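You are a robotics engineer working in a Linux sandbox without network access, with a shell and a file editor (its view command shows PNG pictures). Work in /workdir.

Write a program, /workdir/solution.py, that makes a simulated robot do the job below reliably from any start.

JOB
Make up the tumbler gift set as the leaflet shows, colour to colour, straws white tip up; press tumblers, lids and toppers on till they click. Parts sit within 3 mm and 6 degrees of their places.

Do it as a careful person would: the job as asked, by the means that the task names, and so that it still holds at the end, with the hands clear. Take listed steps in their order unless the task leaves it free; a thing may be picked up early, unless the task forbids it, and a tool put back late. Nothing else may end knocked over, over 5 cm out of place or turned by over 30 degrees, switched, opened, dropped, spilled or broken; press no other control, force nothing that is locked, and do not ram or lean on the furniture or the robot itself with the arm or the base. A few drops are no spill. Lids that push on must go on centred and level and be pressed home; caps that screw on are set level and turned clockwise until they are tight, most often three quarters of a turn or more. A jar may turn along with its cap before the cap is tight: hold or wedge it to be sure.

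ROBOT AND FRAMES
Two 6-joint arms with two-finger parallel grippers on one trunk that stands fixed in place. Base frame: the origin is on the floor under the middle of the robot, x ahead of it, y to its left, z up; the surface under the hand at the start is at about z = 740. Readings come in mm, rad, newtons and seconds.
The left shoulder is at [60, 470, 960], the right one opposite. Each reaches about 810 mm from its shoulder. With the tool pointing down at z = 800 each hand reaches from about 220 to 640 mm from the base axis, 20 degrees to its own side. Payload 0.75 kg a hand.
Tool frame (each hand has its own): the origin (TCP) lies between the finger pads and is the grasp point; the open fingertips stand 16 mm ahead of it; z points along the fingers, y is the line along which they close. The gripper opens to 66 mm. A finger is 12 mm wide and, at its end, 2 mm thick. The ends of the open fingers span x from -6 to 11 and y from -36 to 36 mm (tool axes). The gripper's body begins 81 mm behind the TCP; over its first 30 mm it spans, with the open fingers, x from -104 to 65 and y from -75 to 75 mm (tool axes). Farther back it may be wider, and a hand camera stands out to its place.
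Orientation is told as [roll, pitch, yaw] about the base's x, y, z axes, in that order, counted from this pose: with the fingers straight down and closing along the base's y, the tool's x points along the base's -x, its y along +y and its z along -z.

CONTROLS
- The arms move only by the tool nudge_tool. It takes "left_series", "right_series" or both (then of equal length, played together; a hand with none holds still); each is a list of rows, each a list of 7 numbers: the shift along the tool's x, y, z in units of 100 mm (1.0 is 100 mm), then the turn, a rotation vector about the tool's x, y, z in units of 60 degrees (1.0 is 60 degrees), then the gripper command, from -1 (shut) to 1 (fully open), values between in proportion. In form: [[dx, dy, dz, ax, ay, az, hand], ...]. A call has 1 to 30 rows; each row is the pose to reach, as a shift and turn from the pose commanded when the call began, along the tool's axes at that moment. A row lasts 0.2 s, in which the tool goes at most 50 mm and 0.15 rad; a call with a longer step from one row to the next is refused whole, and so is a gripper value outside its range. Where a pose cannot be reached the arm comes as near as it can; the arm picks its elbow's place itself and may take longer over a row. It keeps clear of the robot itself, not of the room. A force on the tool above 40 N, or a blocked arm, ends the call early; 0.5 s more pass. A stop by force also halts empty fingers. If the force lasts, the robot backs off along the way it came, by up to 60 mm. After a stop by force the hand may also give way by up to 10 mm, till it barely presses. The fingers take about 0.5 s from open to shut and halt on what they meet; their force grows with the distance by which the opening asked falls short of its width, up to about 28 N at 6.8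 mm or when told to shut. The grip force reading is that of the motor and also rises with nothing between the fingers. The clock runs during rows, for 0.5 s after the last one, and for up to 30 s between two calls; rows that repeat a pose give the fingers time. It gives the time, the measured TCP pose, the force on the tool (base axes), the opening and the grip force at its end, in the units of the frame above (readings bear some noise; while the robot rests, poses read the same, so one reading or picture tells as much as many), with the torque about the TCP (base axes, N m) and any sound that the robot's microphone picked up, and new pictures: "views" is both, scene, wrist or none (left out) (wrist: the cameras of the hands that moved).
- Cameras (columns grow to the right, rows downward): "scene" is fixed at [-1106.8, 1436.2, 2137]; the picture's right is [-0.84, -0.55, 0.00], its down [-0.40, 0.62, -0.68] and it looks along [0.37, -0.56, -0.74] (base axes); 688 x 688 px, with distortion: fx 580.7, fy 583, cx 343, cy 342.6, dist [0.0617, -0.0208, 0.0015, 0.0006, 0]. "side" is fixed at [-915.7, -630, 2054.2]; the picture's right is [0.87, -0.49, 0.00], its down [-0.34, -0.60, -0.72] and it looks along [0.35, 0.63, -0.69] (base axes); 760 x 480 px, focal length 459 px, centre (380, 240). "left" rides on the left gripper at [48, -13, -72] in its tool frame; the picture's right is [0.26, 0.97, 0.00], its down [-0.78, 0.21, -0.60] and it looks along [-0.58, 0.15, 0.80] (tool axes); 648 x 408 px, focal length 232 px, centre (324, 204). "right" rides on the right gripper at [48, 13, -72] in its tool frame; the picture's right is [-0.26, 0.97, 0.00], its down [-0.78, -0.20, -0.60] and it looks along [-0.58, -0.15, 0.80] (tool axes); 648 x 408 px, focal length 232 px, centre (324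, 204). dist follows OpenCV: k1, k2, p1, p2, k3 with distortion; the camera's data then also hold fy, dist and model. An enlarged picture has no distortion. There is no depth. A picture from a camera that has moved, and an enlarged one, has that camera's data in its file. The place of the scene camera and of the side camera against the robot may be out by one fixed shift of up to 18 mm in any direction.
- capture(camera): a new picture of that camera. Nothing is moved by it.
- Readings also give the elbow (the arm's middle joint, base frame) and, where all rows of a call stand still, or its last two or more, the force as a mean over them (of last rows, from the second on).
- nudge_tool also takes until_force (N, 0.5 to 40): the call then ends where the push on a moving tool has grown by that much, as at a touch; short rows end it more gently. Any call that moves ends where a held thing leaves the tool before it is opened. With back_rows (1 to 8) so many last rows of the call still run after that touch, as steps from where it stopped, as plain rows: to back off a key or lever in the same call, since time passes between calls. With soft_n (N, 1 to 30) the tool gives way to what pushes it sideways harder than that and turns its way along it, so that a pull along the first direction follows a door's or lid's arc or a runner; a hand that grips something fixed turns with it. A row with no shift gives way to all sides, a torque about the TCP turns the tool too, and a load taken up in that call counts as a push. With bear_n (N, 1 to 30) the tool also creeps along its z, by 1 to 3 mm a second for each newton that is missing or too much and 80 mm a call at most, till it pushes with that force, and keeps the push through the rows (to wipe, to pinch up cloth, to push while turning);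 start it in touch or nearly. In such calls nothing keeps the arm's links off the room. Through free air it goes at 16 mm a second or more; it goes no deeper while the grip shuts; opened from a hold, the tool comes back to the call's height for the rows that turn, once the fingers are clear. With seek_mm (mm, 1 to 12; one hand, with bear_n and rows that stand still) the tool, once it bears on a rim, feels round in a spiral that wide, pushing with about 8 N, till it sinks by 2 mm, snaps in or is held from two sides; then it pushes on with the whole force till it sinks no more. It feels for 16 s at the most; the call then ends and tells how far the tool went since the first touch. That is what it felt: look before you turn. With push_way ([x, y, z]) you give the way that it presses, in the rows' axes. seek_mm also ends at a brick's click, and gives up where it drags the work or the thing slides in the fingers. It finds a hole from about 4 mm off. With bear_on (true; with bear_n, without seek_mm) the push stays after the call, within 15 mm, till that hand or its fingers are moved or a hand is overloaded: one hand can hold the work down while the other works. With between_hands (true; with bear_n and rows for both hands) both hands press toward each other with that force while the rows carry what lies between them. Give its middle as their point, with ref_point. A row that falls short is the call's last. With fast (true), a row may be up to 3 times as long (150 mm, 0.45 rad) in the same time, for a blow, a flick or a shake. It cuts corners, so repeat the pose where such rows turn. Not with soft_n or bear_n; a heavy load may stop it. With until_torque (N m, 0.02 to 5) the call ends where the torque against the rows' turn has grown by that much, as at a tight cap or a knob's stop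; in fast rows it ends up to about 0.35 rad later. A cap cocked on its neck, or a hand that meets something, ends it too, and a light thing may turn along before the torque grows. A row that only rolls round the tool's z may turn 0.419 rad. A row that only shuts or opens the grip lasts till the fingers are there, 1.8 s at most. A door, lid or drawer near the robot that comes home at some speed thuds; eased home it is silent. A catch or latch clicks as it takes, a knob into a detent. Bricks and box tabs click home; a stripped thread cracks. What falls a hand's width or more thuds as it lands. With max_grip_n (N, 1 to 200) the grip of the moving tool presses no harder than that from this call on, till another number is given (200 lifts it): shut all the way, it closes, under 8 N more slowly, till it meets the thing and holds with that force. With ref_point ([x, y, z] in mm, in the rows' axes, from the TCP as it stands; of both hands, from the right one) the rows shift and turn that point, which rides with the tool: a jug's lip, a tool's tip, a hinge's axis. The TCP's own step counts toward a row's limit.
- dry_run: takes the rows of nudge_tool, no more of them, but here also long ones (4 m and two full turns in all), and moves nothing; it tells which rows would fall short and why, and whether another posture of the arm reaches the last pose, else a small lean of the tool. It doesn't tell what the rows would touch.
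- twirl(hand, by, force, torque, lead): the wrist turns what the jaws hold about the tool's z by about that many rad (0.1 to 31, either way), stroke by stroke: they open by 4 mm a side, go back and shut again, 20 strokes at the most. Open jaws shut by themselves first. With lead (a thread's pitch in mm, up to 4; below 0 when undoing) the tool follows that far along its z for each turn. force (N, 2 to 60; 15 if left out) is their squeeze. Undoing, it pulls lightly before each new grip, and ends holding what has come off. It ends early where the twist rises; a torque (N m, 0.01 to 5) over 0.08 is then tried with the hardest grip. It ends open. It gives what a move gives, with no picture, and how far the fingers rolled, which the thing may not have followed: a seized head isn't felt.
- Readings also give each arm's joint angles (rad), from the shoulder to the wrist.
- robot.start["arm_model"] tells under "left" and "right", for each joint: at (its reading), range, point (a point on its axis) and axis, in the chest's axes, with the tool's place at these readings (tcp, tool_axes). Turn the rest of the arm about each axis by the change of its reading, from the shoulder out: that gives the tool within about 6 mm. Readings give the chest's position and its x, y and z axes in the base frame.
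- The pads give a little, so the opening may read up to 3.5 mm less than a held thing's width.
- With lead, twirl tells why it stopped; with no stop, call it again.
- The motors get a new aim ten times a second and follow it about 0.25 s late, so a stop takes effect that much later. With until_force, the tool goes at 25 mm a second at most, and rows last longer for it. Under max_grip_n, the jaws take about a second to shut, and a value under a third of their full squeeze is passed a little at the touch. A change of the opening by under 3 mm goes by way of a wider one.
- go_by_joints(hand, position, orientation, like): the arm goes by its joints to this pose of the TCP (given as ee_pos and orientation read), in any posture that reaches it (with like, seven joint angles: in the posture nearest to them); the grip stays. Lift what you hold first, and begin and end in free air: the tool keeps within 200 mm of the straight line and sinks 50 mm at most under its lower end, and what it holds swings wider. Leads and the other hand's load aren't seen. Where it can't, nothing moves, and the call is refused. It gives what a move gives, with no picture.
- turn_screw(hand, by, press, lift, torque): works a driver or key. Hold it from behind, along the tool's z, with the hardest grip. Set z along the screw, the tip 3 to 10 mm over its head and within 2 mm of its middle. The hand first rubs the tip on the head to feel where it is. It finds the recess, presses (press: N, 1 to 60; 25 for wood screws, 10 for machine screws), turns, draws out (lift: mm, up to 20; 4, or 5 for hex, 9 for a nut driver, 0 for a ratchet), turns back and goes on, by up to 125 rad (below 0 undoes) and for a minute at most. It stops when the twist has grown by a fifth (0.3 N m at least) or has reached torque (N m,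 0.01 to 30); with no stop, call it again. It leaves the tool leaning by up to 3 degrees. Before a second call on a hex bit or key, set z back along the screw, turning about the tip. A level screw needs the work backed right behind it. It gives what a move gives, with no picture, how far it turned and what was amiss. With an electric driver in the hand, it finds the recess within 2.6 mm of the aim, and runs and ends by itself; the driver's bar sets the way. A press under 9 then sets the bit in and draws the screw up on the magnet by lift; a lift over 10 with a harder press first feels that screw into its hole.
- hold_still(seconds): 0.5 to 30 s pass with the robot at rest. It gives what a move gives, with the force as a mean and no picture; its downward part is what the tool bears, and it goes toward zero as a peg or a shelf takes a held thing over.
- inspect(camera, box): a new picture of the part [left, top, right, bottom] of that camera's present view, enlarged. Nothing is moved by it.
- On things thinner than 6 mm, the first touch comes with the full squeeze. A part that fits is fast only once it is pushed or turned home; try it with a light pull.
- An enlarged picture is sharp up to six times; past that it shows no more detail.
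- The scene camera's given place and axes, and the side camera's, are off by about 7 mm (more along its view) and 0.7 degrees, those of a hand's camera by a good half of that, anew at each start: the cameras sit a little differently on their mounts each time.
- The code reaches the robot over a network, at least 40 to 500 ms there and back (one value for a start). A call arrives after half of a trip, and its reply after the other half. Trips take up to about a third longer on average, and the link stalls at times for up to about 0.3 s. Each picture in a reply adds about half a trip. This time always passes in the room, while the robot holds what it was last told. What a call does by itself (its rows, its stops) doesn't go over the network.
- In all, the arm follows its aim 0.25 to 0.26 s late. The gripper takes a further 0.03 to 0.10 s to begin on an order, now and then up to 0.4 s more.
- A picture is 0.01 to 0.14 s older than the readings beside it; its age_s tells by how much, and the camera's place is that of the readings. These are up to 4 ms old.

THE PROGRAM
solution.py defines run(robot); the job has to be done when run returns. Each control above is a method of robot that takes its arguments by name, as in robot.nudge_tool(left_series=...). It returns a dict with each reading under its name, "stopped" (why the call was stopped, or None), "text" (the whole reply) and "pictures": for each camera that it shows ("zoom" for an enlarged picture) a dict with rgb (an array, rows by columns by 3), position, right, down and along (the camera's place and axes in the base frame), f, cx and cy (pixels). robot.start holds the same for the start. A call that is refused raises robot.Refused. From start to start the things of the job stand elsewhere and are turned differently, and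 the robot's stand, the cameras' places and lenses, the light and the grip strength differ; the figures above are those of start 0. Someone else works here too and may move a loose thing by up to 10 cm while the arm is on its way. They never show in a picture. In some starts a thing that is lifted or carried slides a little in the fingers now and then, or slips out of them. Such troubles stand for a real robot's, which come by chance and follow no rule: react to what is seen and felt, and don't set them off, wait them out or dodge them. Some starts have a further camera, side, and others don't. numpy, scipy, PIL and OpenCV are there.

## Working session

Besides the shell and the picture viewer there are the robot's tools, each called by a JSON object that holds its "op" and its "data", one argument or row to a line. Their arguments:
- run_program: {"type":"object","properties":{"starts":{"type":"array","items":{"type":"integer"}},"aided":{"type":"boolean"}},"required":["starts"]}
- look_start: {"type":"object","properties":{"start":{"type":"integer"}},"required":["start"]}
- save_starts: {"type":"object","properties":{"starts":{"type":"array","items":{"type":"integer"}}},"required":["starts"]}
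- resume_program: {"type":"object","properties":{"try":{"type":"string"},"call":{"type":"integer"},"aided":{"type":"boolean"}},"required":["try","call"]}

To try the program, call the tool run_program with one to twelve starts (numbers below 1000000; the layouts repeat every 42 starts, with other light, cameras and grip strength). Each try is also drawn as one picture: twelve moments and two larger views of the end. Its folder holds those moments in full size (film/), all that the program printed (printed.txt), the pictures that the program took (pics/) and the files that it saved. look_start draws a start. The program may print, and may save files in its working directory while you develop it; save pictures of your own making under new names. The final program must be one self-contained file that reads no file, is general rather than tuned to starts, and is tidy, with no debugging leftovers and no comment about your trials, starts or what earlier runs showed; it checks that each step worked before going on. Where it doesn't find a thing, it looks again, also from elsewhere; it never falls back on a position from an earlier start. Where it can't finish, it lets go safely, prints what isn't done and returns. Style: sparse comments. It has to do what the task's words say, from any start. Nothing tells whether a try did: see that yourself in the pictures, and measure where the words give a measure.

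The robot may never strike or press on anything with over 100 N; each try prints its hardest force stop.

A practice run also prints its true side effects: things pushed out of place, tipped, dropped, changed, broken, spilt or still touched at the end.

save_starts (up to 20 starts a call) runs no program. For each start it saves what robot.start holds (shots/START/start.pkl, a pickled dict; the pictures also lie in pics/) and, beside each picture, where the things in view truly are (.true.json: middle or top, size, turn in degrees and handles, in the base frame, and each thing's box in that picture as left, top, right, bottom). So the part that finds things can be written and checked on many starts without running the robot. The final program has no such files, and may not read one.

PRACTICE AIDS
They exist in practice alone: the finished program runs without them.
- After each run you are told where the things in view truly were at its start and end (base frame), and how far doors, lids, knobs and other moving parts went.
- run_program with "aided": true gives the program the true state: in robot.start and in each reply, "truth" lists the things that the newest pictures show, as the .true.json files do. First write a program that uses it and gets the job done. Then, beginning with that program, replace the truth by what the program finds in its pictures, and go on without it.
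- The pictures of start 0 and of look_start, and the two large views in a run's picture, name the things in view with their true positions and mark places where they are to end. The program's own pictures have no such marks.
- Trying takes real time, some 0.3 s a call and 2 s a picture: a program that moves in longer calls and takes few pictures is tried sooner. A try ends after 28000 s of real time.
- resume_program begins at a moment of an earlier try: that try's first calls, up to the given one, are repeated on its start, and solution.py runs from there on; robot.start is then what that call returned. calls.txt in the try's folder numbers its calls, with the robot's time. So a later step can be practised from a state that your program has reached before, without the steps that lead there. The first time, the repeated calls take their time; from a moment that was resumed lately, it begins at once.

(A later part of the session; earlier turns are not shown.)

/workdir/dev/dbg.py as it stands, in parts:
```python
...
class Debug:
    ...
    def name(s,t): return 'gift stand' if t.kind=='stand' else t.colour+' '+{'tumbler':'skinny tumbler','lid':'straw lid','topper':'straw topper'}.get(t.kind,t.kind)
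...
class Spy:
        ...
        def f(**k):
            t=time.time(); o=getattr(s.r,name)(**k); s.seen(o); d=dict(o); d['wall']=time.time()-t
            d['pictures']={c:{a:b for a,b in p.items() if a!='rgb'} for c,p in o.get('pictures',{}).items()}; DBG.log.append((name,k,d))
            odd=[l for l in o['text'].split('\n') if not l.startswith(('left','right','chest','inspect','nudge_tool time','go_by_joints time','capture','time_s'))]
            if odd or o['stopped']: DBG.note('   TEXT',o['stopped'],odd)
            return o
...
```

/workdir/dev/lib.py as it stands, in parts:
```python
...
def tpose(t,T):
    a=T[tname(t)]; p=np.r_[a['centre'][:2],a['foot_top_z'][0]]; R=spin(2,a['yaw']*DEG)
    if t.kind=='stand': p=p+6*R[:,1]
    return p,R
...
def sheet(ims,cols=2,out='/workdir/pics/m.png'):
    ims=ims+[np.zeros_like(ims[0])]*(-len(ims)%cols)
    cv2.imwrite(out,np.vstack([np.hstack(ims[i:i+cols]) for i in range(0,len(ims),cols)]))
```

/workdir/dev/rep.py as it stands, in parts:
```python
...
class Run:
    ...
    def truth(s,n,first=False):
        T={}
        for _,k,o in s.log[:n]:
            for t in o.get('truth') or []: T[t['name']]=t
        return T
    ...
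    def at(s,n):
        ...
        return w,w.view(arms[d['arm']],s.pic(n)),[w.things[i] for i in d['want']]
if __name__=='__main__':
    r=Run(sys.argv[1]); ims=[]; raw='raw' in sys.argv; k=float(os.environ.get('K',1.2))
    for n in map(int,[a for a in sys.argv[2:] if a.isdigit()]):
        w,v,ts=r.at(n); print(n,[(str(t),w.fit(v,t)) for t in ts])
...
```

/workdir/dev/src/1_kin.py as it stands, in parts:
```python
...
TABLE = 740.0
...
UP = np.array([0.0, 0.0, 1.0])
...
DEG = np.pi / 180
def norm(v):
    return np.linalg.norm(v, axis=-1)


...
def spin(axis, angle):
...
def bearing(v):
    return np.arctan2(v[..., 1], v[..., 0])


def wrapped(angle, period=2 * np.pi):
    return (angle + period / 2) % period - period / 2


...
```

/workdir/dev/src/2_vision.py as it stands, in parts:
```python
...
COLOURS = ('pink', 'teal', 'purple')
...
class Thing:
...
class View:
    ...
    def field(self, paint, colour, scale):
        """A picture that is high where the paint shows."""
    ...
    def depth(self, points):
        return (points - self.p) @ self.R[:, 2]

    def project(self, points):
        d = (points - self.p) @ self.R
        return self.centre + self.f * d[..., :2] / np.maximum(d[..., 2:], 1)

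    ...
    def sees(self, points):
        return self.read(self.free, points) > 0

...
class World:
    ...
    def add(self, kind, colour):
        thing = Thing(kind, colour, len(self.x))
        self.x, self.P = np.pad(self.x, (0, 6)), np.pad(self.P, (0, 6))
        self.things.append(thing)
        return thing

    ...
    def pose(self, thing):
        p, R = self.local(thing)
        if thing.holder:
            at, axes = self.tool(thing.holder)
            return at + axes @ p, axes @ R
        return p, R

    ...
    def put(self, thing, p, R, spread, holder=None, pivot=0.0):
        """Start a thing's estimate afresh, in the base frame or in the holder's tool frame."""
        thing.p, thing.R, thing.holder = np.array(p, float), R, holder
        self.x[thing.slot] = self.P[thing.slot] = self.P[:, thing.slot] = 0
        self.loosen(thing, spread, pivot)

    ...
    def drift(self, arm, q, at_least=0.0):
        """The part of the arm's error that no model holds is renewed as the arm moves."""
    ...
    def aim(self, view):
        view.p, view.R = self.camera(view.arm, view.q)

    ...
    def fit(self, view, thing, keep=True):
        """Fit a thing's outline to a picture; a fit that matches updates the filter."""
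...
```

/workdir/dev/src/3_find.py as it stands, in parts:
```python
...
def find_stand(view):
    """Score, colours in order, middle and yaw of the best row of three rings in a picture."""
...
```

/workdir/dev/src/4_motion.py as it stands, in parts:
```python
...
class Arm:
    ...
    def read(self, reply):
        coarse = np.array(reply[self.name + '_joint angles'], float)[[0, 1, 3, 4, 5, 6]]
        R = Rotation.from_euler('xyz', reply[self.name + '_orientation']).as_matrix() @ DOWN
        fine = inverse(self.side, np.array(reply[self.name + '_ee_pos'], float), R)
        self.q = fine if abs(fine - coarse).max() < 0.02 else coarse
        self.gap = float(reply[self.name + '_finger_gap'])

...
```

{"op": "run_program", "data": {
  "starts": [2,9,11,20,23,25,26,28]
}}

```text
start 2: the program ran to its end; ended at 73 s after 40 calls; force stops 0; side effects: none; picture: runs/008_start2/film.png
truly, at the start (base frame, mm): gift stand middle [450.0, 51.0, 755.0], turned -89.0 degrees; pink boot middle [686.0, 314.0, 753.0], turned -126.0 degrees; pink straw middle [385.0, -276.0, 826.0], turned -90.0 degrees; teal boot middle [373.0, 266.0, 757.0], turned -69.0 degrees; teal straw middle [480.0, -276.0, 826.0], turned -90.0 degrees; purple boot middle [289.0, 89.0, 753.0], turned -168.0 degrees; purple straw middle [290.0, -276.0, 826.0], turned -90.0 degrees; pink skinny tumbler middle [357.0, 361.0, 809.0], turned 160.0 degrees; pink straw lid middle [298.0, -13.0, 749.0], turned 161.0 degrees; pink straw topper middle [447.0, -227.0, 756.0], turned -33.0 degrees; teal skinny tumbler middle [309.0, 457.0, 805.0], turned 94.0 degrees; teal straw lid middle [333.0, -385.0, 749.0], turned 44.0 degrees; teal straw topper middle [452.0, -370.0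, 752.0], turned 70.0 degrees; purple skinny tumbler middle [454.0, 248.0, 809.0], turned -91.0 degrees; purple straw lid middle [340.0, -154.0, 753.0], turned 28.0 degrees; purple straw topper middle [506.0, -211.0, 756.0], turned 158.0 degrees
truly, at the end (base frame, mm): gift stand middle [450.0, 51.0, 755.0], turned -89.0 degrees; pink boot middle [686.0, 314.0, 753.0], turned -126.0 degrees; pink straw middle [385.0, -276.0, 826.0], turned -90.0 degrees; teal boot middle [373.0, 266.0, 757.0], turned -69.0 degrees; teal straw middle [480.0, -276.0, 826.0], turned -90.0 degrees; purple boot middle [289.0, 89.0, 753.0], turned -168.0 degrees; purple straw middle [290.0, -276.0, 826.0], turned -90.0 degrees; pink skinny tumbler middle [357.0, 361.0, 809.0], turned 160.0 degrees; pink straw lid middle [298.0, -13.0, 749.0], turned 161.0 degrees; pink straw topper middle [447.0, -227.0, 756.0], turned -33.0 degrees; teal skinny tumbler middle [309.0, 457.0, 805.0], turned 94.0 degrees; teal straw lid middle [333.0, -385.0, 749.0], turned 44.0 degrees; teal straw topper middle [452.0, -370.0, 752.0], turned 70.0 degrees; purple skinny tumbler middle [454.0, 248.0, 809.0], turned -91.0 degrees; purple straw lid middle [340.0, -154.0, 753.0], turned 28.0 degrees; purple straw topper middle [506.0, -211.0, 756.0], turned 158.0 degrees
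calls 40 wall 109 sim 72.5

start 9: the program ran to its end; ended at 70 s after 40 calls; force stops 0; side effects: none; picture: runs/008_start9/film.png
truly, at the start (base frame, mm): gift stand middle [425.0, 250.0, 755.0], turned -90.0 degrees; pink boot middle [694.0, 593.0, 753.0], turned 107.0 degrees; pink straw middle [385.0, -76.0, 826.0], turned -90.0 degrees; teal boot middle [528.0, 344.0, 753.0], turned 174.0 degrees; teal straw middle [480.0, -76.0, 826.0], turned -90.0 degrees; purple boot middle [335.0, 464.0, 757.0], turned 38.0 degrees; purple straw middle [290.0, -76.0, 826.0], turned -90.0 degrees; pink skinny tumbler middle [427.0, 483.0, 809.0], turned -4.0 degrees; pink straw lid middle [312.0, 279.0, 749.0], turned -11.0 degrees; pink straw topper middle [340.0, -193.0, 752.0], turned -40.0 degrees; teal skinny tumbler middle [391.0, 646.0, 805.0], turned -90.0 degrees; teal straw lid middle [310.0, 131.0, 749.0], turned 3.0 degrees; teal straw topper middle [424.0, -32.0, 756.0], turned 44.0 degrees; purple skinny tumbler middle [577.0, 638.0, 805.0], turned -23.0 degrees; purple straw lid middle [411.0, 56.0, 753.0], turned 65.0 degrees; purple straw topper middle [444.0, -91.0, 756.0], turned 38.0 degrees
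truly, at the end (base frame, mm): gift stand middle [425.0, 250.0, 755.0], turned -90.0 degrees; pink boot middle [694.0, 593.0, 753.0], turned 107.0 degrees; pink straw middle [385.0, -76.0, 826.0], turned -90.0 degrees; teal boot middle [528.0, 344.0, 753.0], turned 174.0 degrees; teal straw middle [480.0, -76.0, 826.0], turned -90.0 degrees; purple boot middle [335.0, 464.0, 757.0], turned 38.0 degrees; purple straw middle [290.0, -76.0, 826.0], turned -90.0 degrees; pink skinny tumbler middle [427.0, 483.0, 809.0], turned -4.0 degrees; pink straw lid middle [312.0, 279.0, 749.0], turned -11.0 degrees; pink straw topper middle [340.0, -193.0, 752.0], turned -40.0 degrees; teal skinny tumbler middle [391.0, 646.0, 805.0], turned -90.0 degrees; teal straw lid middle [310.0, 131.0, 749.0], turned 3.0 degrees; teal straw topper middle [424.0, -32.0, 756.0], turned 44.0 degrees; purple skinny tumbler middle [577.0, 638.0, 805.0], turned -23.0 degrees; purple straw lid middle [411.0, 56.0, 753.0], turned 65.0 degrees; purple straw topper middle [444.0, -91.0, 756.0], turned 38.0 degrees
calls 40 wall 107 sim 69.8

start 11: the program ran to its end; ended at 77 s after 40 calls; force stops 0; side effects: none; picture: runs/008_start11/film.png
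truly, at the start (base frame, mm): gift stand middle [470.0, -10.0, 755.0], turned -88.0 degrees; pink boot middle [585.0, 119.0, 753.0], turned 0.0 degrees; pink straw middle [435.0, -326.0, 826.0], turned -90.0 degrees; teal boot middle [467.0, 202.0, 757.0], turned 59.0 degrees; teal straw middle [530.0, -326.0, 826.0], turned -90.0 degrees; purple boot middle [325.0, 234.0, 757.0], turned 140.0 degrees; purple straw middle [340.0, -326.0, 826.0], turned -90.0 degrees; pink skinny tumbler middle [456.0, 310.0, 809.0], turned 24.0 degrees; pink straw lid middle [691.0, -281.0, 749.0], turned 138.0 degrees; pink straw topper middle [582.0, -58.0, 752.0], turned 2.0 degrees; teal skinny tumbler middle [681.0, 392.0, 805.0], turned -86.0 degrees; teal straw lid middle [406.0, -505.0, 749.0], turned 174.0 degrees; teal straw topper middle [620.0, -299.0, 752.0], turned 131.0 degrees; purple skinny tumbler middle [351.0, 397.0, 805.0], turned 16.0 degrees; purple straw lid middle [312.0, -89.0, 749.0], turned -1.0 degrees; purple straw topper middle [489.0, -297.0, 756.0], turned -57.0 degrees
truly, at the end (base frame, mm): gift stand middle [470.0, -10.0, 755.0], turned -88.0 degrees; pink boot middle [585.0, 119.0, 753.0], turned 0.0 degrees; pink straw middle [435.0, -326.0, 826.0], turned -90.0 degrees; teal boot middle [467.0, 202.0, 757.0], turned 59.0 degrees; teal straw middle [530.0, -326.0, 826.0], turned -90.0 degrees; purple boot middle [325.0, 234.0, 757.0], turned 140.0 degrees; purple straw middle [340.0, -326.0, 826.0], turned -90.0 degrees; pink skinny tumbler middle [456.0, 310.0, 809.0], turned 24.0 degrees; pink straw lid middle [691.0, -281.0, 749.0], turned 138.0 degrees; pink straw topper middle [582.0, -58.0, 752.0], turned 2.0 degrees; teal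 skinny tumbler middle [681.0, 392.0, 805.0], turned -86.0 degrees; teal straw lid middle [406.0, -505.0, 749.0], turned 174.0 degrees; teal straw topper middle [620.0, -299.0, 752.0], turned 131.0 degrees; purple skinny tumbler middle [351.0, 397.0, 805.0], turned 16.0 degrees; purple straw lid middle [312.0, -89.0, 749.0], turned -1.0 degrees; purple straw topper middle [489.0, -297.0, 756.0], turned -57.0 degrees
calls 40 wall 132 sim 76.5

start 20: the program ran to its end; ended at 63 s after 40 calls; force stops 0; side effects: none; picture: runs/008_start20/film.png
truly, at the start (base frame, mm): gift stand middle [475.0, 58.0, 755.0], turned 168.0 degrees; pink boot middle [493.0, 233.0, 757.0], turned 28.0 degrees; pink straw middle [440.0, -294.0, 826.0], turned -78.0 degrees; teal boot middle [697.0, 350.0, 753.0], turned -169.0 degrees; teal straw middle [533.0, -274.0, 826.0], turned -78.0 degrees; purple boot middle [317.0, 246.0, 757.0], turned -89.0 degrees; purple straw middle [347.0, -313.0, 826.0], turned -78.0 degrees; pink skinny tumbler middle [432.0, 339.0, 809.0], turned 35.0 degrees; pink straw lid middle [537.0, -174.0, 753.0], turned -116.0 degrees; pink straw topper middle [473.0, -278.0, 756.0], turned -152.0 degrees; teal skinny tumbler middle [332.0, 325.0, 809.0], turned 116.0 degrees; teal straw lid middle [300.0, -198.0, 753.0], turned -125.0 degrees; teal straw topper middle [463.0, -226.0, 756.0], turned -82.0 degrees; purple skinny tumbler middle [612.0, 438.0, 805.0], turned -70.0 degrees; purple straw lid middle [446.0, -162.0, 753.0], turned -5.0 degrees; purple straw topper middle [383.0, -242.0, 756.0], turned 45.0 degrees
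truly, at the end (base frame, mm): gift stand middle [475.0, 58.0, 755.0], turned 168.0 degrees; pink boot middle [493.0, 233.0, 757.0], turned 28.0 degrees; pink straw middle [440.0, -294.0, 826.0], turned -78.0 degrees; teal boot middle [697.0, 350.0, 753.0], turned -169.0 degrees; teal straw middle [533.0, -274.0, 826.0], turned -78.0 degrees; purple boot middle [317.0, 246.0, 757.0], turned -89.0 degrees; purple straw middle [347.0, -313.0, 826.0], turned -78.0 degrees; pink skinny tumbler middle [432.0, 339.0, 809.0], turned 35.0 degrees; pink straw lid middle [537.0, -174.0, 753.0], turned -116.0 degrees; pink straw topper middle [473.0, -278.0, 756.0], turned -152.0 degrees; teal skinny tumbler middle [332.0, 325.0, 809.0], turned 116.0 degrees; teal straw lid middle [300.0, -198.0, 753.0], turned -125.0 degrees; teal straw topper middle [463.0, -226.0, 756.0], turned -82.0 degrees; purple skinny tumbler middle [612.0, 438.0, 805.0], turned -70.0 degrees; purple straw lid middle [446.0, -162.0, 753.0], turned -5.0 degrees; purple straw topper middle [383.0, -242.0, 756.0], turned 45.0 degrees
calls 40 wall 100 sim 62.7

start 23: the program ran to its end; ended at 72 s after 40 calls; force stops 0; side effects: none; picture: runs/008_start23/film.png
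truly, at the start (base frame, mm): gift stand middle [527.0, 134.0, 755.0], turned -91.0 degrees; pink boot middle [500.0, 555.0, 753.0], turned -32.0 degrees; pink straw middle [501.0, -176.0, 826.0], turned -92.0 degrees; teal boot middle [543.0, 362.0, 757.0], turned -180.0 degrees; teal straw middle [596.0, -179.0, 826.0], turned -92.0 degrees; purple boot middle [402.0, 355.0, 757.0], turned -9.0 degrees; purple straw middle [406.0, -174.0, 826.0], turned -92.0 degrees; pink skinny tumbler middle [694.0, 496.0, 805.0], turned 74.0 degrees; pink straw lid middle [635.0, 252.0, 749.0], turned 92.0 degrees; pink straw topper middle [350.0, -263.0, 752.0], turned 97.0 degrees; teal skinny tumbler middle [481.0, 457.0, 809.0], turned -81.0 degrees; teal straw lid middle [403.0, 161.0, 749.0], turned -116.0 degrees; teal straw topper middle [437.0, -82.0, 756.0], turned 89.0 degrees; purple skinny tumbler middle [410.0, 261.0, 805.0], turned -74.0 degrees; purple straw lid middle [516.0, -61.0, 753.0], turned -111.0 degrees; purple straw topper middle [498.0, -316.0, 752.0], turned -61.0 degrees
truly, at the end (base frame, mm): gift stand middle [527.0, 134.0, 755.0], turned -91.0 degrees; pink boot middle [500.0, 555.0, 753.0], turned -32.0 degrees; pink straw middle [501.0, -176.0, 826.0], turned -92.0 degrees; teal boot middle [543.0, 362.0, 757.0], turned -180.0 degrees; teal straw middle [596.0, -179.0, 826.0], turned -92.0 degrees; purple boot middle [402.0, 355.0, 757.0], turned -9.0 degrees; purple straw middle [406.0, -174.0, 826.0], turned -92.0 degrees; pink skinny tumbler middle [694.0, 496.0, 805.0], turned 74.0 degrees; pink straw lid middle [635.0, 252.0, 749.0], turned 92.0 degrees; pink straw topper middle [350.0, -263.0, 752.0], turned 97.0 degrees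; teal skinny tumbler middle [481.0, 457.0, 809.0], turned -81.0 degrees; teal straw lid middle [403.0, 161.0, 749.0], turned -116.0 degrees; teal straw topper middle [437.0, -82.0, 756.0], turned 89.0 degrees; purple skinny tumbler middle [410.0, 261.0, 805.0], turned -74.0 degrees; purple straw lid middle [516.0, -61.0, 753.0], turned -111.0 degrees; purple straw topper middle [498.0, -316.0, 752.0], turned -61.0 degrees
calls 40 wall 126 sim 71.6

start 25: the program ran to its end; ended at 66 s after 40 calls; force stops 0; side effects: none; picture: runs/008_start25/film.png
truly, at the start (base frame, mm): gift stand middle [508.0, 14.0, 755.0], turned 0.0 degrees; pink boot middle [493.0, 148.0, 753.0], turned 81.0 degrees; pink straw middle [485.0, -276.0, 826.0], turned -90.0 degrees; teal boot middle [364.0, 160.0, 753.0], turned 82.0 degrees; teal straw middle [580.0, -276.0, 826.0], turned -90.0 degrees; purple boot middle [762.0, 379.0, 753.0], turned 132.0 degrees; purple straw middle [390.0, -276.0, 826.0], turned -90.0 degrees; pink skinny tumbler middle [545.0, 341.0, 809.0], turned -145.0 degrees; pink straw lid middle [589.0, -201.0, 753.0], turned -141.0 degrees; pink straw topper middle [334.0, -6.0, 752.0], turned 11.0 degrees; teal skinny tumbler middle [447.0, 360.0, 809.0], turned 167.0 degrees; teal straw lid middle [525.0, -408.0, 749.0], turned 172.0 degrees; teal straw topper middle [445.0, -74.0, 752.0], turned -154.0 degrees; purple skinny tumbler middle [502.0, 446.0, 805.0], turned -176.0 degrees; purple straw lid middle [498.0, -222.0, 753.0], turned -69.0 degrees; purple straw topper middle [610.0, -280.0, 756.0], turned -2.0 degrees
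truly, at the end (base frame, mm): gift stand middle [508.0, 14.0, 755.0], turned 0.0 degrees; pink boot middle [493.0, 148.0, 753.0], turned 81.0 degrees; pink straw middle [485.0, -276.0, 826.0], turned -90.0 degrees; teal boot middle [364.0, 160.0, 753.0], turned 82.0 degrees; teal straw middle [580.0, -276.0, 826.0], turned -90.0 degrees; purple boot middle [762.0, 379.0, 753.0], turned 132.0 degrees; purple straw middle [390.0, -276.0, 826.0], turned -90.0 degrees; pink skinny tumbler middle [545.0, 341.0, 809.0], turned -145.0 degrees; pink straw lid middle [589.0, -201.0, 753.0], turned -141.0 degrees; pink straw topper middle [334.0, -6.0, 752.0], turned 11.0 degrees; teal skinny tumbler middle [447.0, 360.0, 809.0], turned 167.0 degrees; teal straw lid middle [525.0, -408.0, 749.0], turned 172.0 degrees; teal straw topper middle [445.0, -74.0, 752.0], turned -154.0 degrees; purple skinny tumbler middle [502.0, 446.0, 805.0], turned -176.0 degrees; purple straw lid middle [498.0, -222.0, 753.0], turned -69.0 degrees; purple straw topper middle [610.0, -280.0, 756.0], turned -2.0 degrees
calls 40 wall 119 sim 65.9

start 26: the program ran to its end; ended at 74 s after 40 calls; force stops 0; side effects: none; picture: runs/008_start26/film.png
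truly, at the start (base frame, mm): gift stand middle [484.0, 16.0, 755.0], turned -92.0 degrees; pink boot middle [444.0, 399.0, 753.0], turned 125.0 degrees; pink straw middle [435.0, -326.0, 826.0], turned -90.0 degrees; teal boot middle [549.0, 389.0, 753.0], turned 114.0 degrees; teal straw middle [530.0, -326.0, 826.0], turned -90.0 degrees; purple boot middle [421.0, 200.0, 757.0], turned -15.0 degrees; purple straw middle [340.0, -326.0, 826.0], turned -90.0 degrees; pink skinny tumbler middle [306.0, 90.0, 805.0], turned 150.0 degrees; pink straw lid middle [497.0, -378.0, 751.0], turned -108.0 degrees; pink straw topper middle [377.0, -110.0, 752.0], turned 50.0 degrees; teal skinny tumbler middle [521.0, 236.0, 809.0], turned -164.0 degrees; teal straw lid middle [317.0, -14.0, 749.0], turned -120.0 degrees; teal straw topper middle [641.0, -352.0, 752.0], turned -14.0 degrees; purple skinny tumbler middle [709.0, 306.0, 805.0], turned 152.0 degrees; purple straw lid middle [479.0, -486.0, 749.0], turned -155.0 degrees; purple straw topper middle [576.0, -8.0, 752.0], turned 95.0 degrees
truly, at the end (base frame, mm): gift stand middle [484.0, 16.0, 755.0], turned -92.0 degrees; pink boot middle [444.0, 399.0, 753.0], turned 125.0 degrees; pink straw middle [435.0, -326.0, 826.0], turned -90.0 degrees; teal boot middle [549.0, 389.0, 753.0], turned 114.0 degrees; teal straw middle [530.0, -326.0, 826.0], turned -90.0 degrees; purple boot middle [421.0, 200.0, 757.0], turned -15.0 degrees; purple straw middle [340.0, -326.0, 826.0], turned -90.0 degrees; pink skinny tumbler middle [306.0, 90.0, 805.0], turned 150.0 degrees; pink straw lid middle [497.0, -378.0, 751.0], turned -108.0 degrees; pink straw topper middle [377.0, -110.0, 752.0], turned 50.0 degrees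; teal skinny tumbler middle [521.0, 236.0, 809.0], turned -164.0 degrees; teal straw lid middle [317.0, -14.0, 749.0], turned -120.0 degrees; teal straw topper middle [641.0, -352.0, 752.0], turned -14.0 degrees; purple skinny tumbler middle [709.0, 306.0, 805.0], turned 152.0 degrees; purple straw lid middle [479.0, -486.0, 749.0], turned -155.0 degrees; purple straw topper middle [576.0, -8.0, 752.0], turned 95.0 degrees
calls 40 wall 126 sim 73.5

start 28: the program ran to its end; ended at 62 s after 40 calls; force stops 0; side effects: none; picture: runs/008_start28/film.png
truly, at the start (base frame, mm): gift stand middle [436.0, 100.0, 755.0], turned 111.0 degrees; pink boot middle [344.0, 394.0, 757.0], turned 12.0 degrees; pink straw middle [442.0, -221.0, 826.0], turned -90.0 degrees; teal boot middle [530.0, 314.0, 757.0], turned -90.0 degrees; teal straw middle [537.0, -220.0, 826.0], turned -90.0 degrees; purple boot middle [442.0, 382.0, 757.0], turned -29.0 degrees; purple straw middle [347.0, -222.0, 826.0], turned -90.0 degrees; pink skinny tumbler middle [291.0, 501.0, 805.0], turned -3.0 degrees; pink straw lid middle [520.0, -148.0, 753.0], turned -85.0 degrees; pink straw topper middle [478.0, -277.0, 752.0], turned -134.0 degrees; teal skinny tumbler middle [563.0, 492.0, 805.0], turned 158.0 degrees; teal straw lid middle [476.0, -364.0, 749.0], turned -35.0 degrees; teal straw topper middle [271.0, -27.0, 752.0], turned -23.0 degrees; purple skinny tumbler middle [544.0, 407.0, 809.0], turned 179.0 degrees; purple straw lid middle [597.0, -269.0, 751.0], turned -162.0 degrees; purple straw topper middle [400.0, -409.0, 752.0], turned 115.0 degrees
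truly, at the end (base frame, mm): gift stand middle [436.0, 100.0, 755.0], turned 111.0 degrees; pink boot middle [344.0, 394.0, 757.0], turned 12.0 degrees; pink straw middle [442.0, -221.0, 826.0], turned -90.0 degrees; teal boot middle [530.0, 314.0, 757.0], turned -90.0 degrees; teal straw middle [537.0, -220.0, 826.0], turned -90.0 degrees; purple boot middle [442.0, 382.0, 757.0], turned -29.0 degrees; purple straw middle [347.0, -222.0, 826.0], turned -90.0 degrees; pink skinny tumbler middle [291.0, 501.0, 805.0], turned -3.0 degrees; pink straw lid middle [520.0, -148.0, 753.0], turned -85.0 degrees; pink straw topper middle [478.0, -277.0, 752.0], turned -134.0 degrees; teal skinny tumbler middle [563.0, 492.0, 805.0], turned 158.0 degrees; teal straw lid middle [476.0, -364.0, 749.0], turned -35.0 degrees; teal straw topper middle [271.0, -27.0, 752.0], turned -23.0 degrees; purple skinny tumbler middle [544.0, 407.0, 809.0], turned 179.0 degrees; purple straw lid middle [597.0, -269.0, 751.0], turned -162.0 degrees; purple straw topper middle [400.0, -409.0, 752.0], turned 115.0 degrees
calls 40 wall 98 sim 61.9
```

```bash
ls /workdir/runs
```

```text
003_start0
004_start3
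004_start8
005_start3
006_start3
007_start4
008_start11
008_start2
008_start20
008_start23
008_start25
008_start26
008_start28
008_start9
```

```bash
cd /workdir/dev; K=0.6 C=5 python3 rep.py 008_start2/ raw $(python3 -c "
from rep import *
print(*sorted(Run('008_start2/').looks))") | tail -1; cat ../runs/008_start2/notes.txt | grep -v TEXT | head -5
```

```text
[2]   travel right lift 0 pull 0 spare 36 ends [60. 60.]
[3] left 620 30 0.39524799097765384
[3]   travel left lift 0 pull 0 spare 36 ends [60. 60.]
[5] left 390 0 0.392398622120951
[5]   travel left lift 0 pull 0 spare 36 ends [60. 60.]Traceback (most recent call last):
  File "<string>", line 3, in <module>
    print(*sorted(Run('008_start2/').looks))
                  ~~~^^^^^^^^^^^^^^^
  File "/workdir/dev/rep.py", line 6, in __init__
    s.dir=glob.glob(f'/workdir/runs/{name}*')[0]; s.D=pickle.load(open(s.dir+'/log.pkl','rb')); s.log=s.D['log']; s.looks=dict(s.D['looks'])
                                                                  ~~~~^^^^^^^^^^^^^^^^^^^^^^^
FileNotFoundError: [Errno 2] No such file or directory: '/workdir/runs/008_start2/film/log.pkl'
Traceback (most recent call last):
  File "/workdir/dev/rep.py", line 27, in <module>
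    r=Run(sys.argv[1]); ims=[]; raw='raw' in sys.argv; k=float(os.environ.get('K',1.2))
  File "/workdir/dev/rep.py", line 6, in __init__
    s.dir=glob.glob(f'/workdir/runs/{name}*')[0]; s.D=pickle.load(open(s.dir+'/log.pkl','rb')); s.log=s.D['log']; s.looks=dict(s.D['looks'])
                                                                  ~~~~^^^^^^^^^^^^^^^^^^^^^^^
FileNotFoundError: [Errno 2] No such file or directory: '/workdir/runs/008_start2/film/log.pkl'
```

View /workdir/pics/m.png

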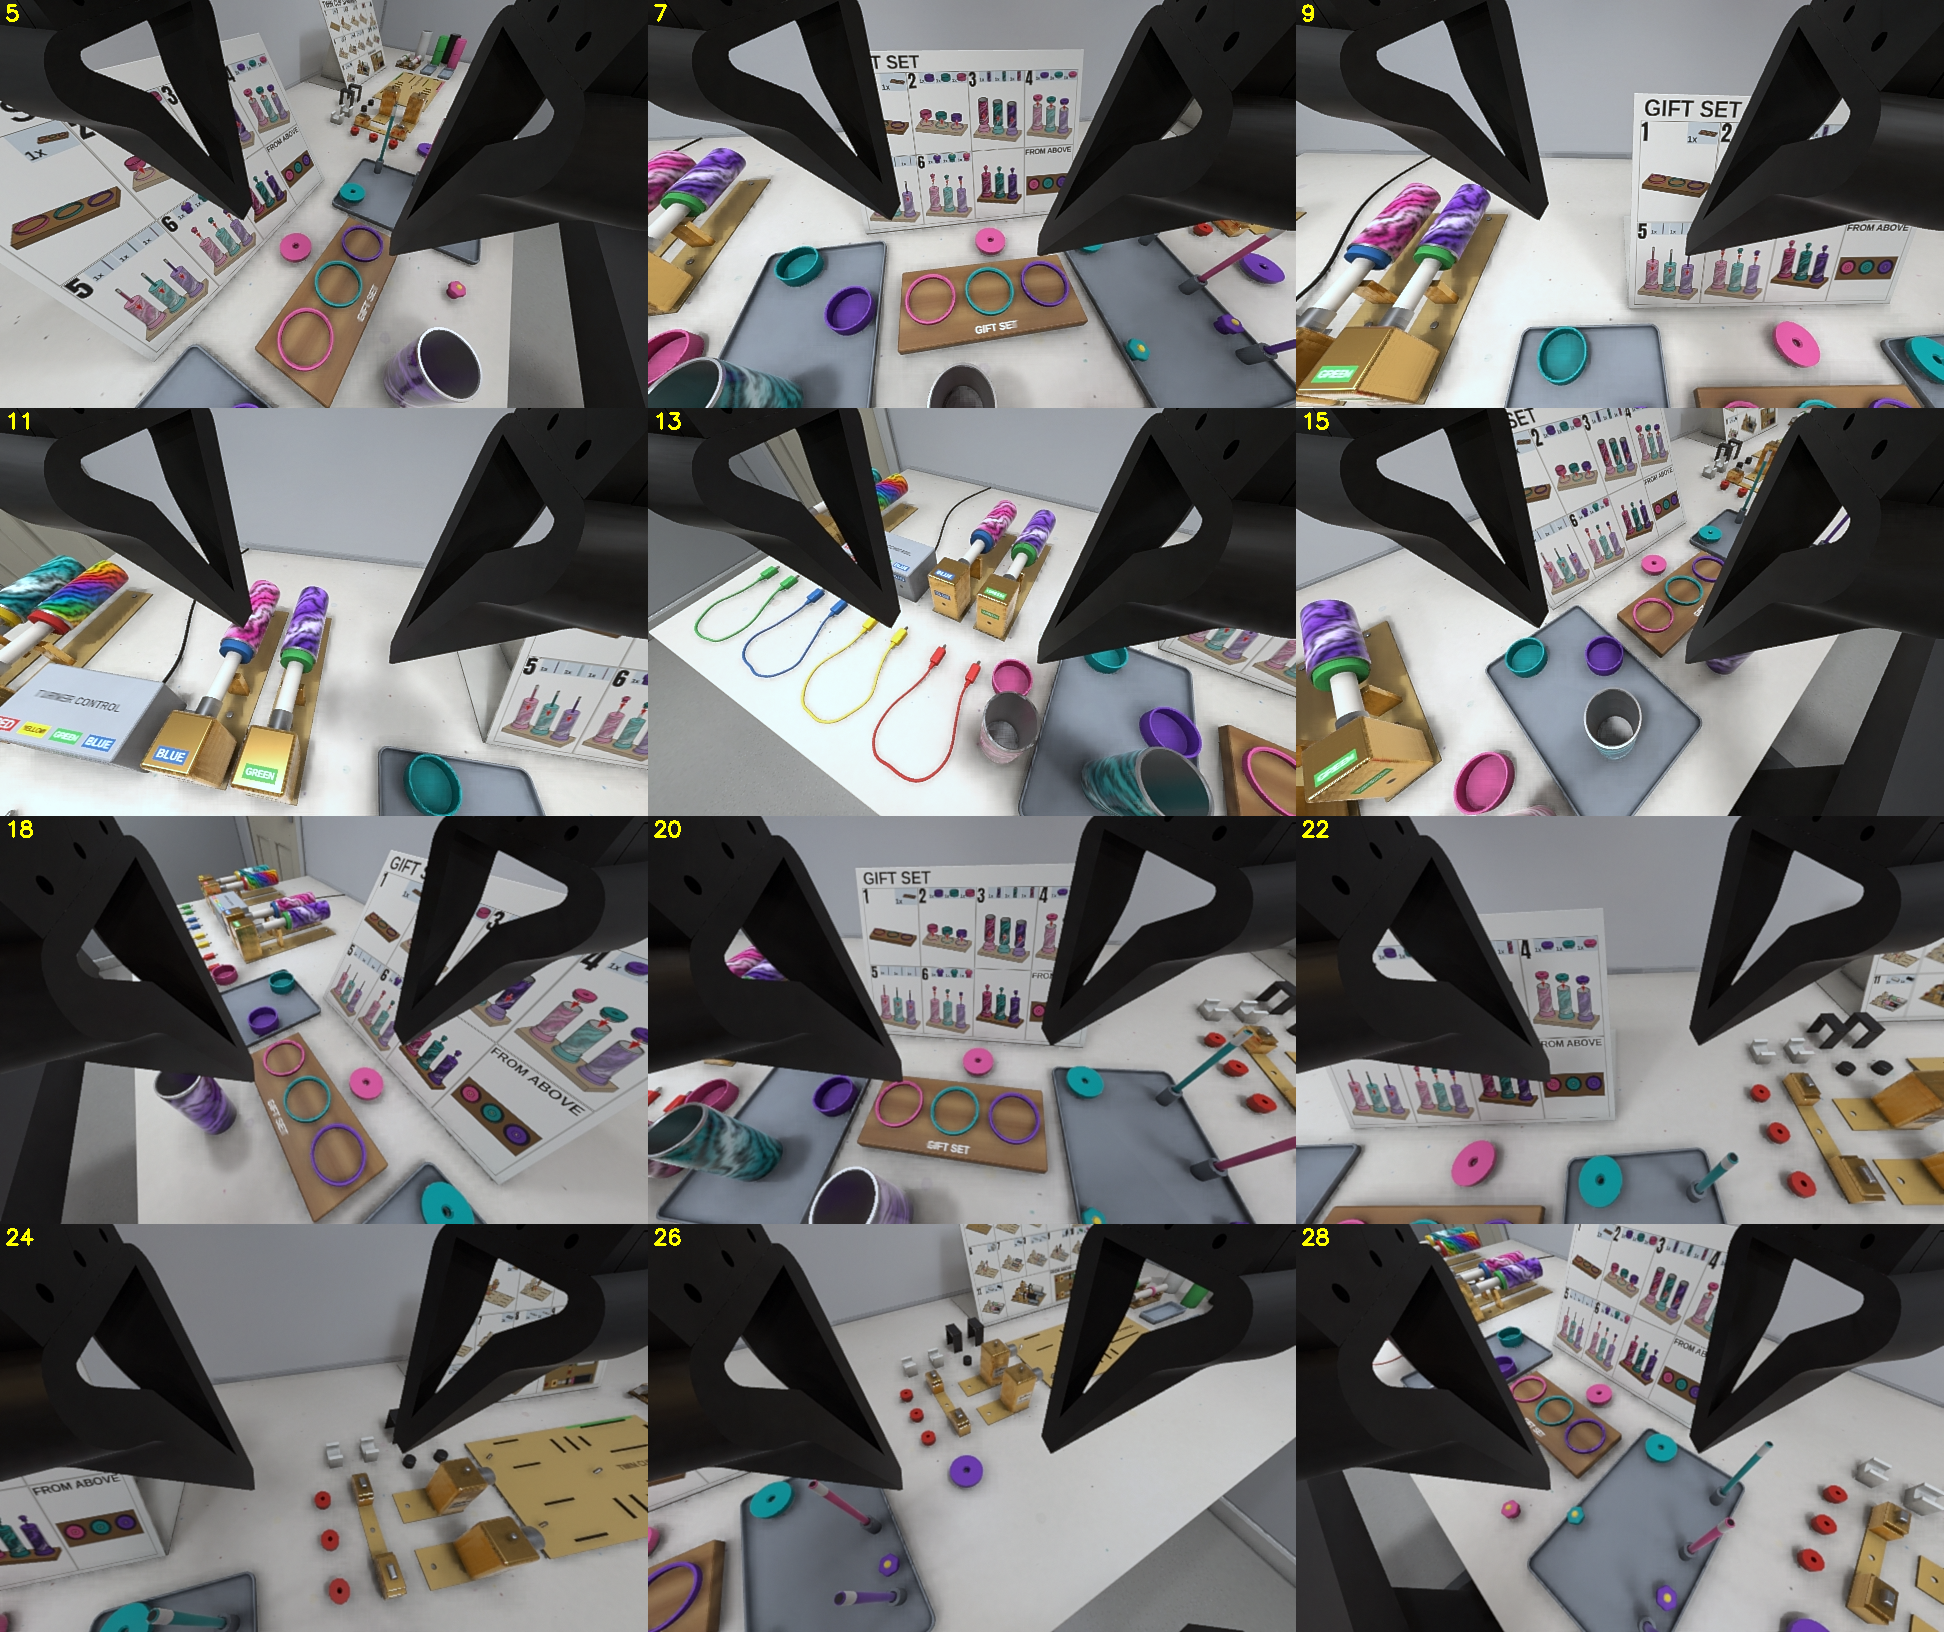

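```bash
cd /workdir/dev; python3 - <<'E'
p='rep.py'; s=open(p).read()
s=s.replace("s.dir=glob.glob(f'/workdir/runs/{name}*')[0];","s.dir=(glob.glob('/workdir/runs/'+name.replace('_','_start')) or glob.glob(f'/workdir/runs/{name}*'))[0];")
s=s.replace("for n in map(int,[a for a in sys.argv[2:] if a.isdigit()]):","for n in [int(a) for a in sys.argv[2:] if a.isdigit()] or sorted(r.looks):")
open(p,'w').write(s)
E
rm ../pics/m.png; K=0.6 C=5 python3 rep.py 008_2 raw | tail -1
```

```text
40 []
```

View /workdir/pics/m.png

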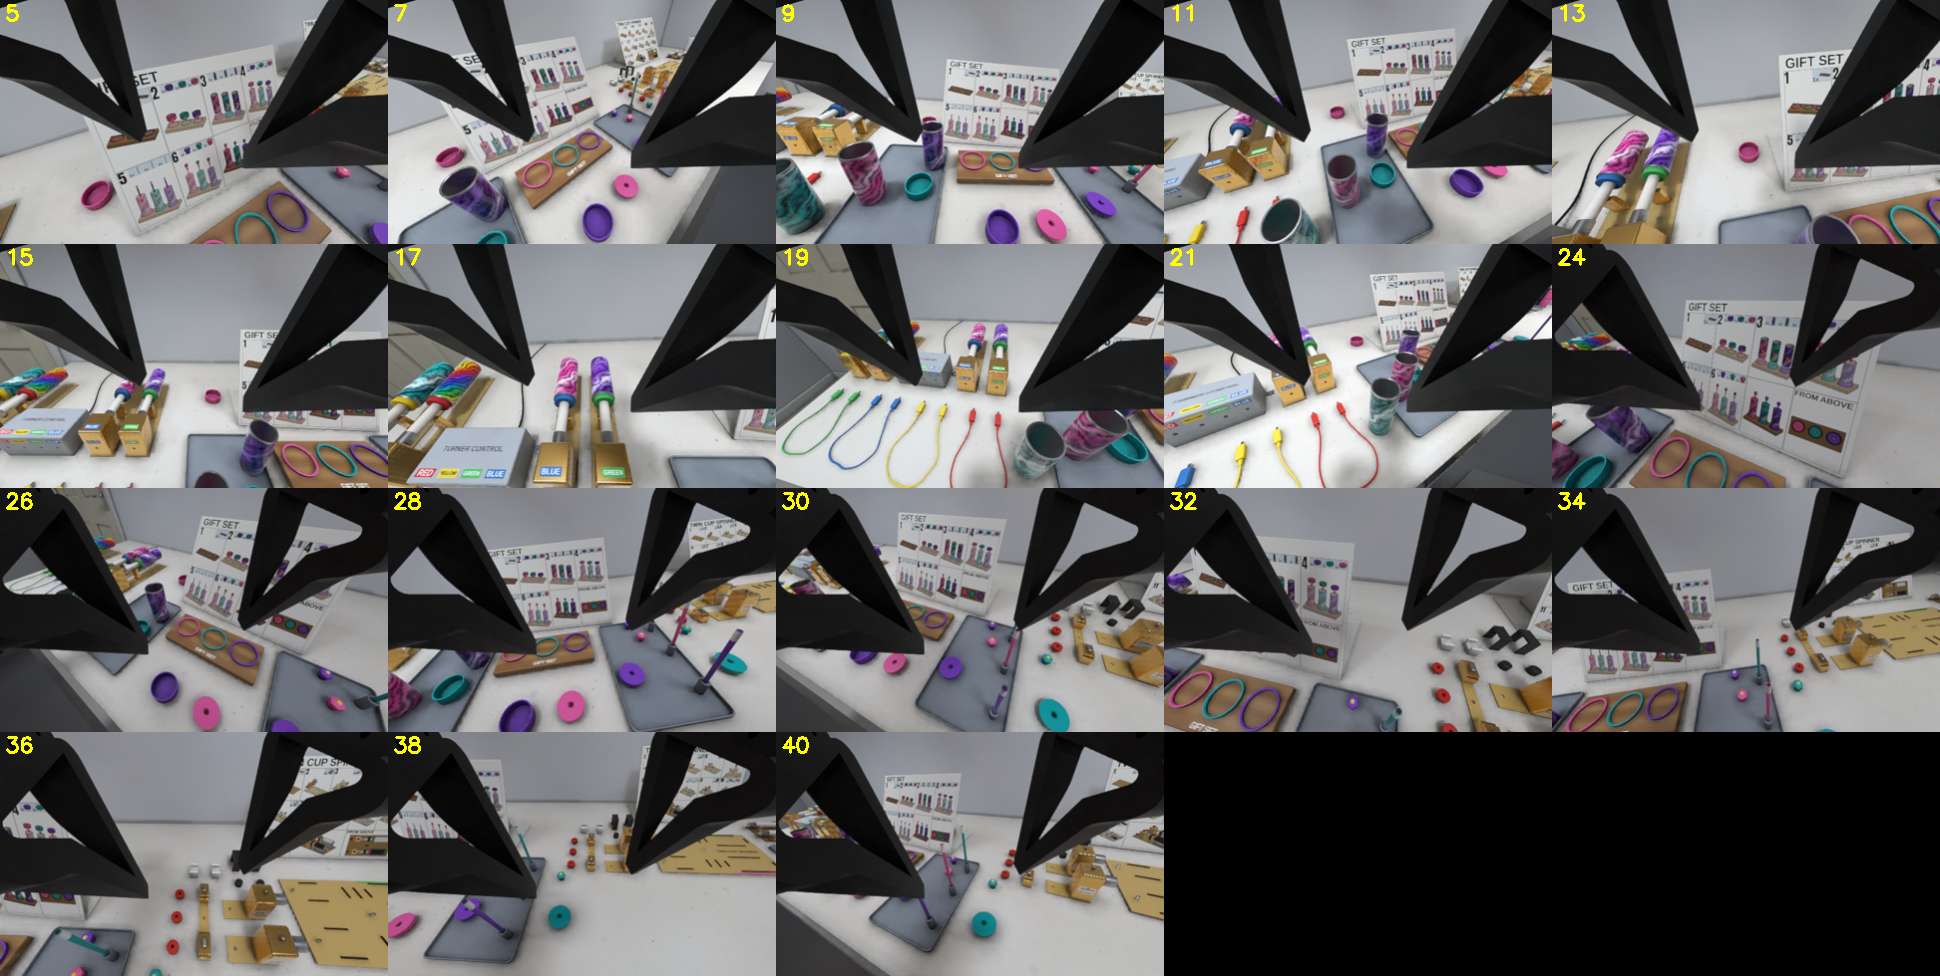

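```bash
cd /workdir/dev; cat > sv.py <<'E'
from rep import *
def load(name,skip=()):
    r=Run(name); ns=[n for i,n in enumerate(sorted(r.looks)) if i%9 not in skip]
    w=r.at(min(ns))[0]; w.x=r.at(max(ns))[0].x; w.P=r.at(max(ns))[0].P; views=[]
    for n in ns:
        w2,v,_=r.at(n); v.arm=w.arms[w2.arms.index(v.arm)]; w.aim(v); v.n=n; views.append(v)
    return r,w,views,truth(int(r.dir.split('start')[1]))
def anchor(w,views,say=False):
    found=sorted(((find_stand(v),v) for v in views),key=lambda f:-f[0][0])
    score,colours,middle,yaw=found[0][0]
    stand=w.add('stand',colours); w.put(stand,np.r_[middle[:2],TABLE],spin(2,yaw),[30,30,.1,.05,.05,6])
    for (s,*_),v in found:
        w.drift(v.arm,v.q,400); f=w.fit(v,stand)
        if say: print(v.n,round(s,2),f.seen,round(f.share,2),round(f.surprise),end=' | ')
    for v in views: w.drift(v.arm,v.q,4000); w.aim(v)
    return stand
RUNS=['008_%d'%k for k in (2,9,11,20,23,25,26,28)]
if __name__=='__main__':
  crops=[]
  for name in RUNS:
    t0=time.time(); r,w,views,T=load(name); stand=anchor(w,views,name in RUNS[:2]); p,R=tpose(stand,T)
    print(name,stand.colour,w.pose(stand)[0]-p,wrapped(bearing(w.pose(stand)[1][:,0])-bearing(R[:,0]),np.pi)/DEG,time.time()-t0)
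    off=w.pose(stand)[0]-p
    for c in COLOURS:
        p=tpose(Thing('tumbler',c,0),T)[0]+off; row=[]
        for v in sorted(views,key=lambda v:norm(v.p-p)):
            if v.sees(p+np.outer([10,65,130],UP)).all() and len(row)<3:
                uv=v.project(p+UP*75); k=95*v.f/v.depth(p+UP*75); M=np.array([[-40/k,0,40+uv[0]*40/k],[0,-40/k,40+uv[1]*40/k]])
                row.append(np.hstack([cv2.warpAffine(np.clip(v.image,0,255).astype(np.uint8),M,(80,80))[...,::-1],cv2.cvtColor(cv2.warpAffine((v.field('swirl',c,.7)*255).astype(np.uint8),M,(80,80)),cv2.COLOR_GRAY2BGR)]))
        crops+=row+[np.zeros((80,160,3),np.uint8)]*(3-len(row))
  sheet(crops,9)
E
python3 sv.py
```

```text
26 0.89 162 0.98 0 | 32 0.86 194 0.88 2 | 34 0.85 175 0.86 0 | 15 0.77 173 0.91 6 | 7 0.67 164 0.96 4 | 5 0.0 128 0.95 2 | 9 0.0 107 0.9 0 | 11 0.0 30 0.87 0 | 13 0.0 113 0.81 1 | 17 0.0 0 0.0 0 | 19 0.0 9 1.0 1 | 21 0.0 29 0.9 0 | 24 0.0 163 0.9 1 | 28 0.0 104 0.98 2 | 30 0.0 67 0.99 1 | 36 0.0 9 1.0 1 | 38 0.0 0 0.0 0 | 40 0.0 8 1.0 1 | 008_2 ('pink', 'teal', 'purple') [ 3.5  -2.22  0.  ] -0.932475171644545 5.997887849807739
15 0.84 178 0.94 0 | 7 0.83 200 0.91 4 | 9 0.83 162 0.92 1 | 19 0.8 166 0.93 0 | 24 0.79 194 0.95 1 | 26 0.77 114 0.95 0 | 11 0.75 136 0.93 1 | 28 0.42 94 0.94 0 | 5 0.0 0 0.0 0 | 13 0.0 21 0.95 0 | 17 0.0 0 0.0 0 | 21 0.0 71 0.8 1 | 30 0.0 0 0.0 0 | 32 0.0 77 0.97 1 | 34 0.0 67 0.94 0 | 36 0.0 0 0.0 0 | 38 0.0 0 0.0 0 | 40 0.0 0 0.0 0 | 008_9 ('pink', 'teal', 'purple') [ 4.09  0.04 -0.  ] -0.20713138820906837 5.108268737792969
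008_11 ('pink', 'teal', 'purple') [ 1.71  0.67 -0.  ] 0.07059082868987132 5.41973090171814
008_20 ('pink', 'teal', 'purple') [ 2.29 -4.02 -0.  ] -1.0280534873129072 4.128972768783569
008_23 ('pink', 'teal', 'purple') [-2.59 -0.34  0.  ] 0.39159485357803575 4.607390880584717
008_25 ('pink', 'teal', 'purple') [3.47 1.78 0.  ] -0.0582009528257787 4.026305198669434
008_26 ('pink', 'teal', 'purple') [-0.18 -1.13 -0.  ] 0.1270366057978351 4.19342303276062
008_28 ('pink', 'teal', 'purple') [-7.37 -1.76 -0.  ] -0.10821683029528781 4.060861825942993
```

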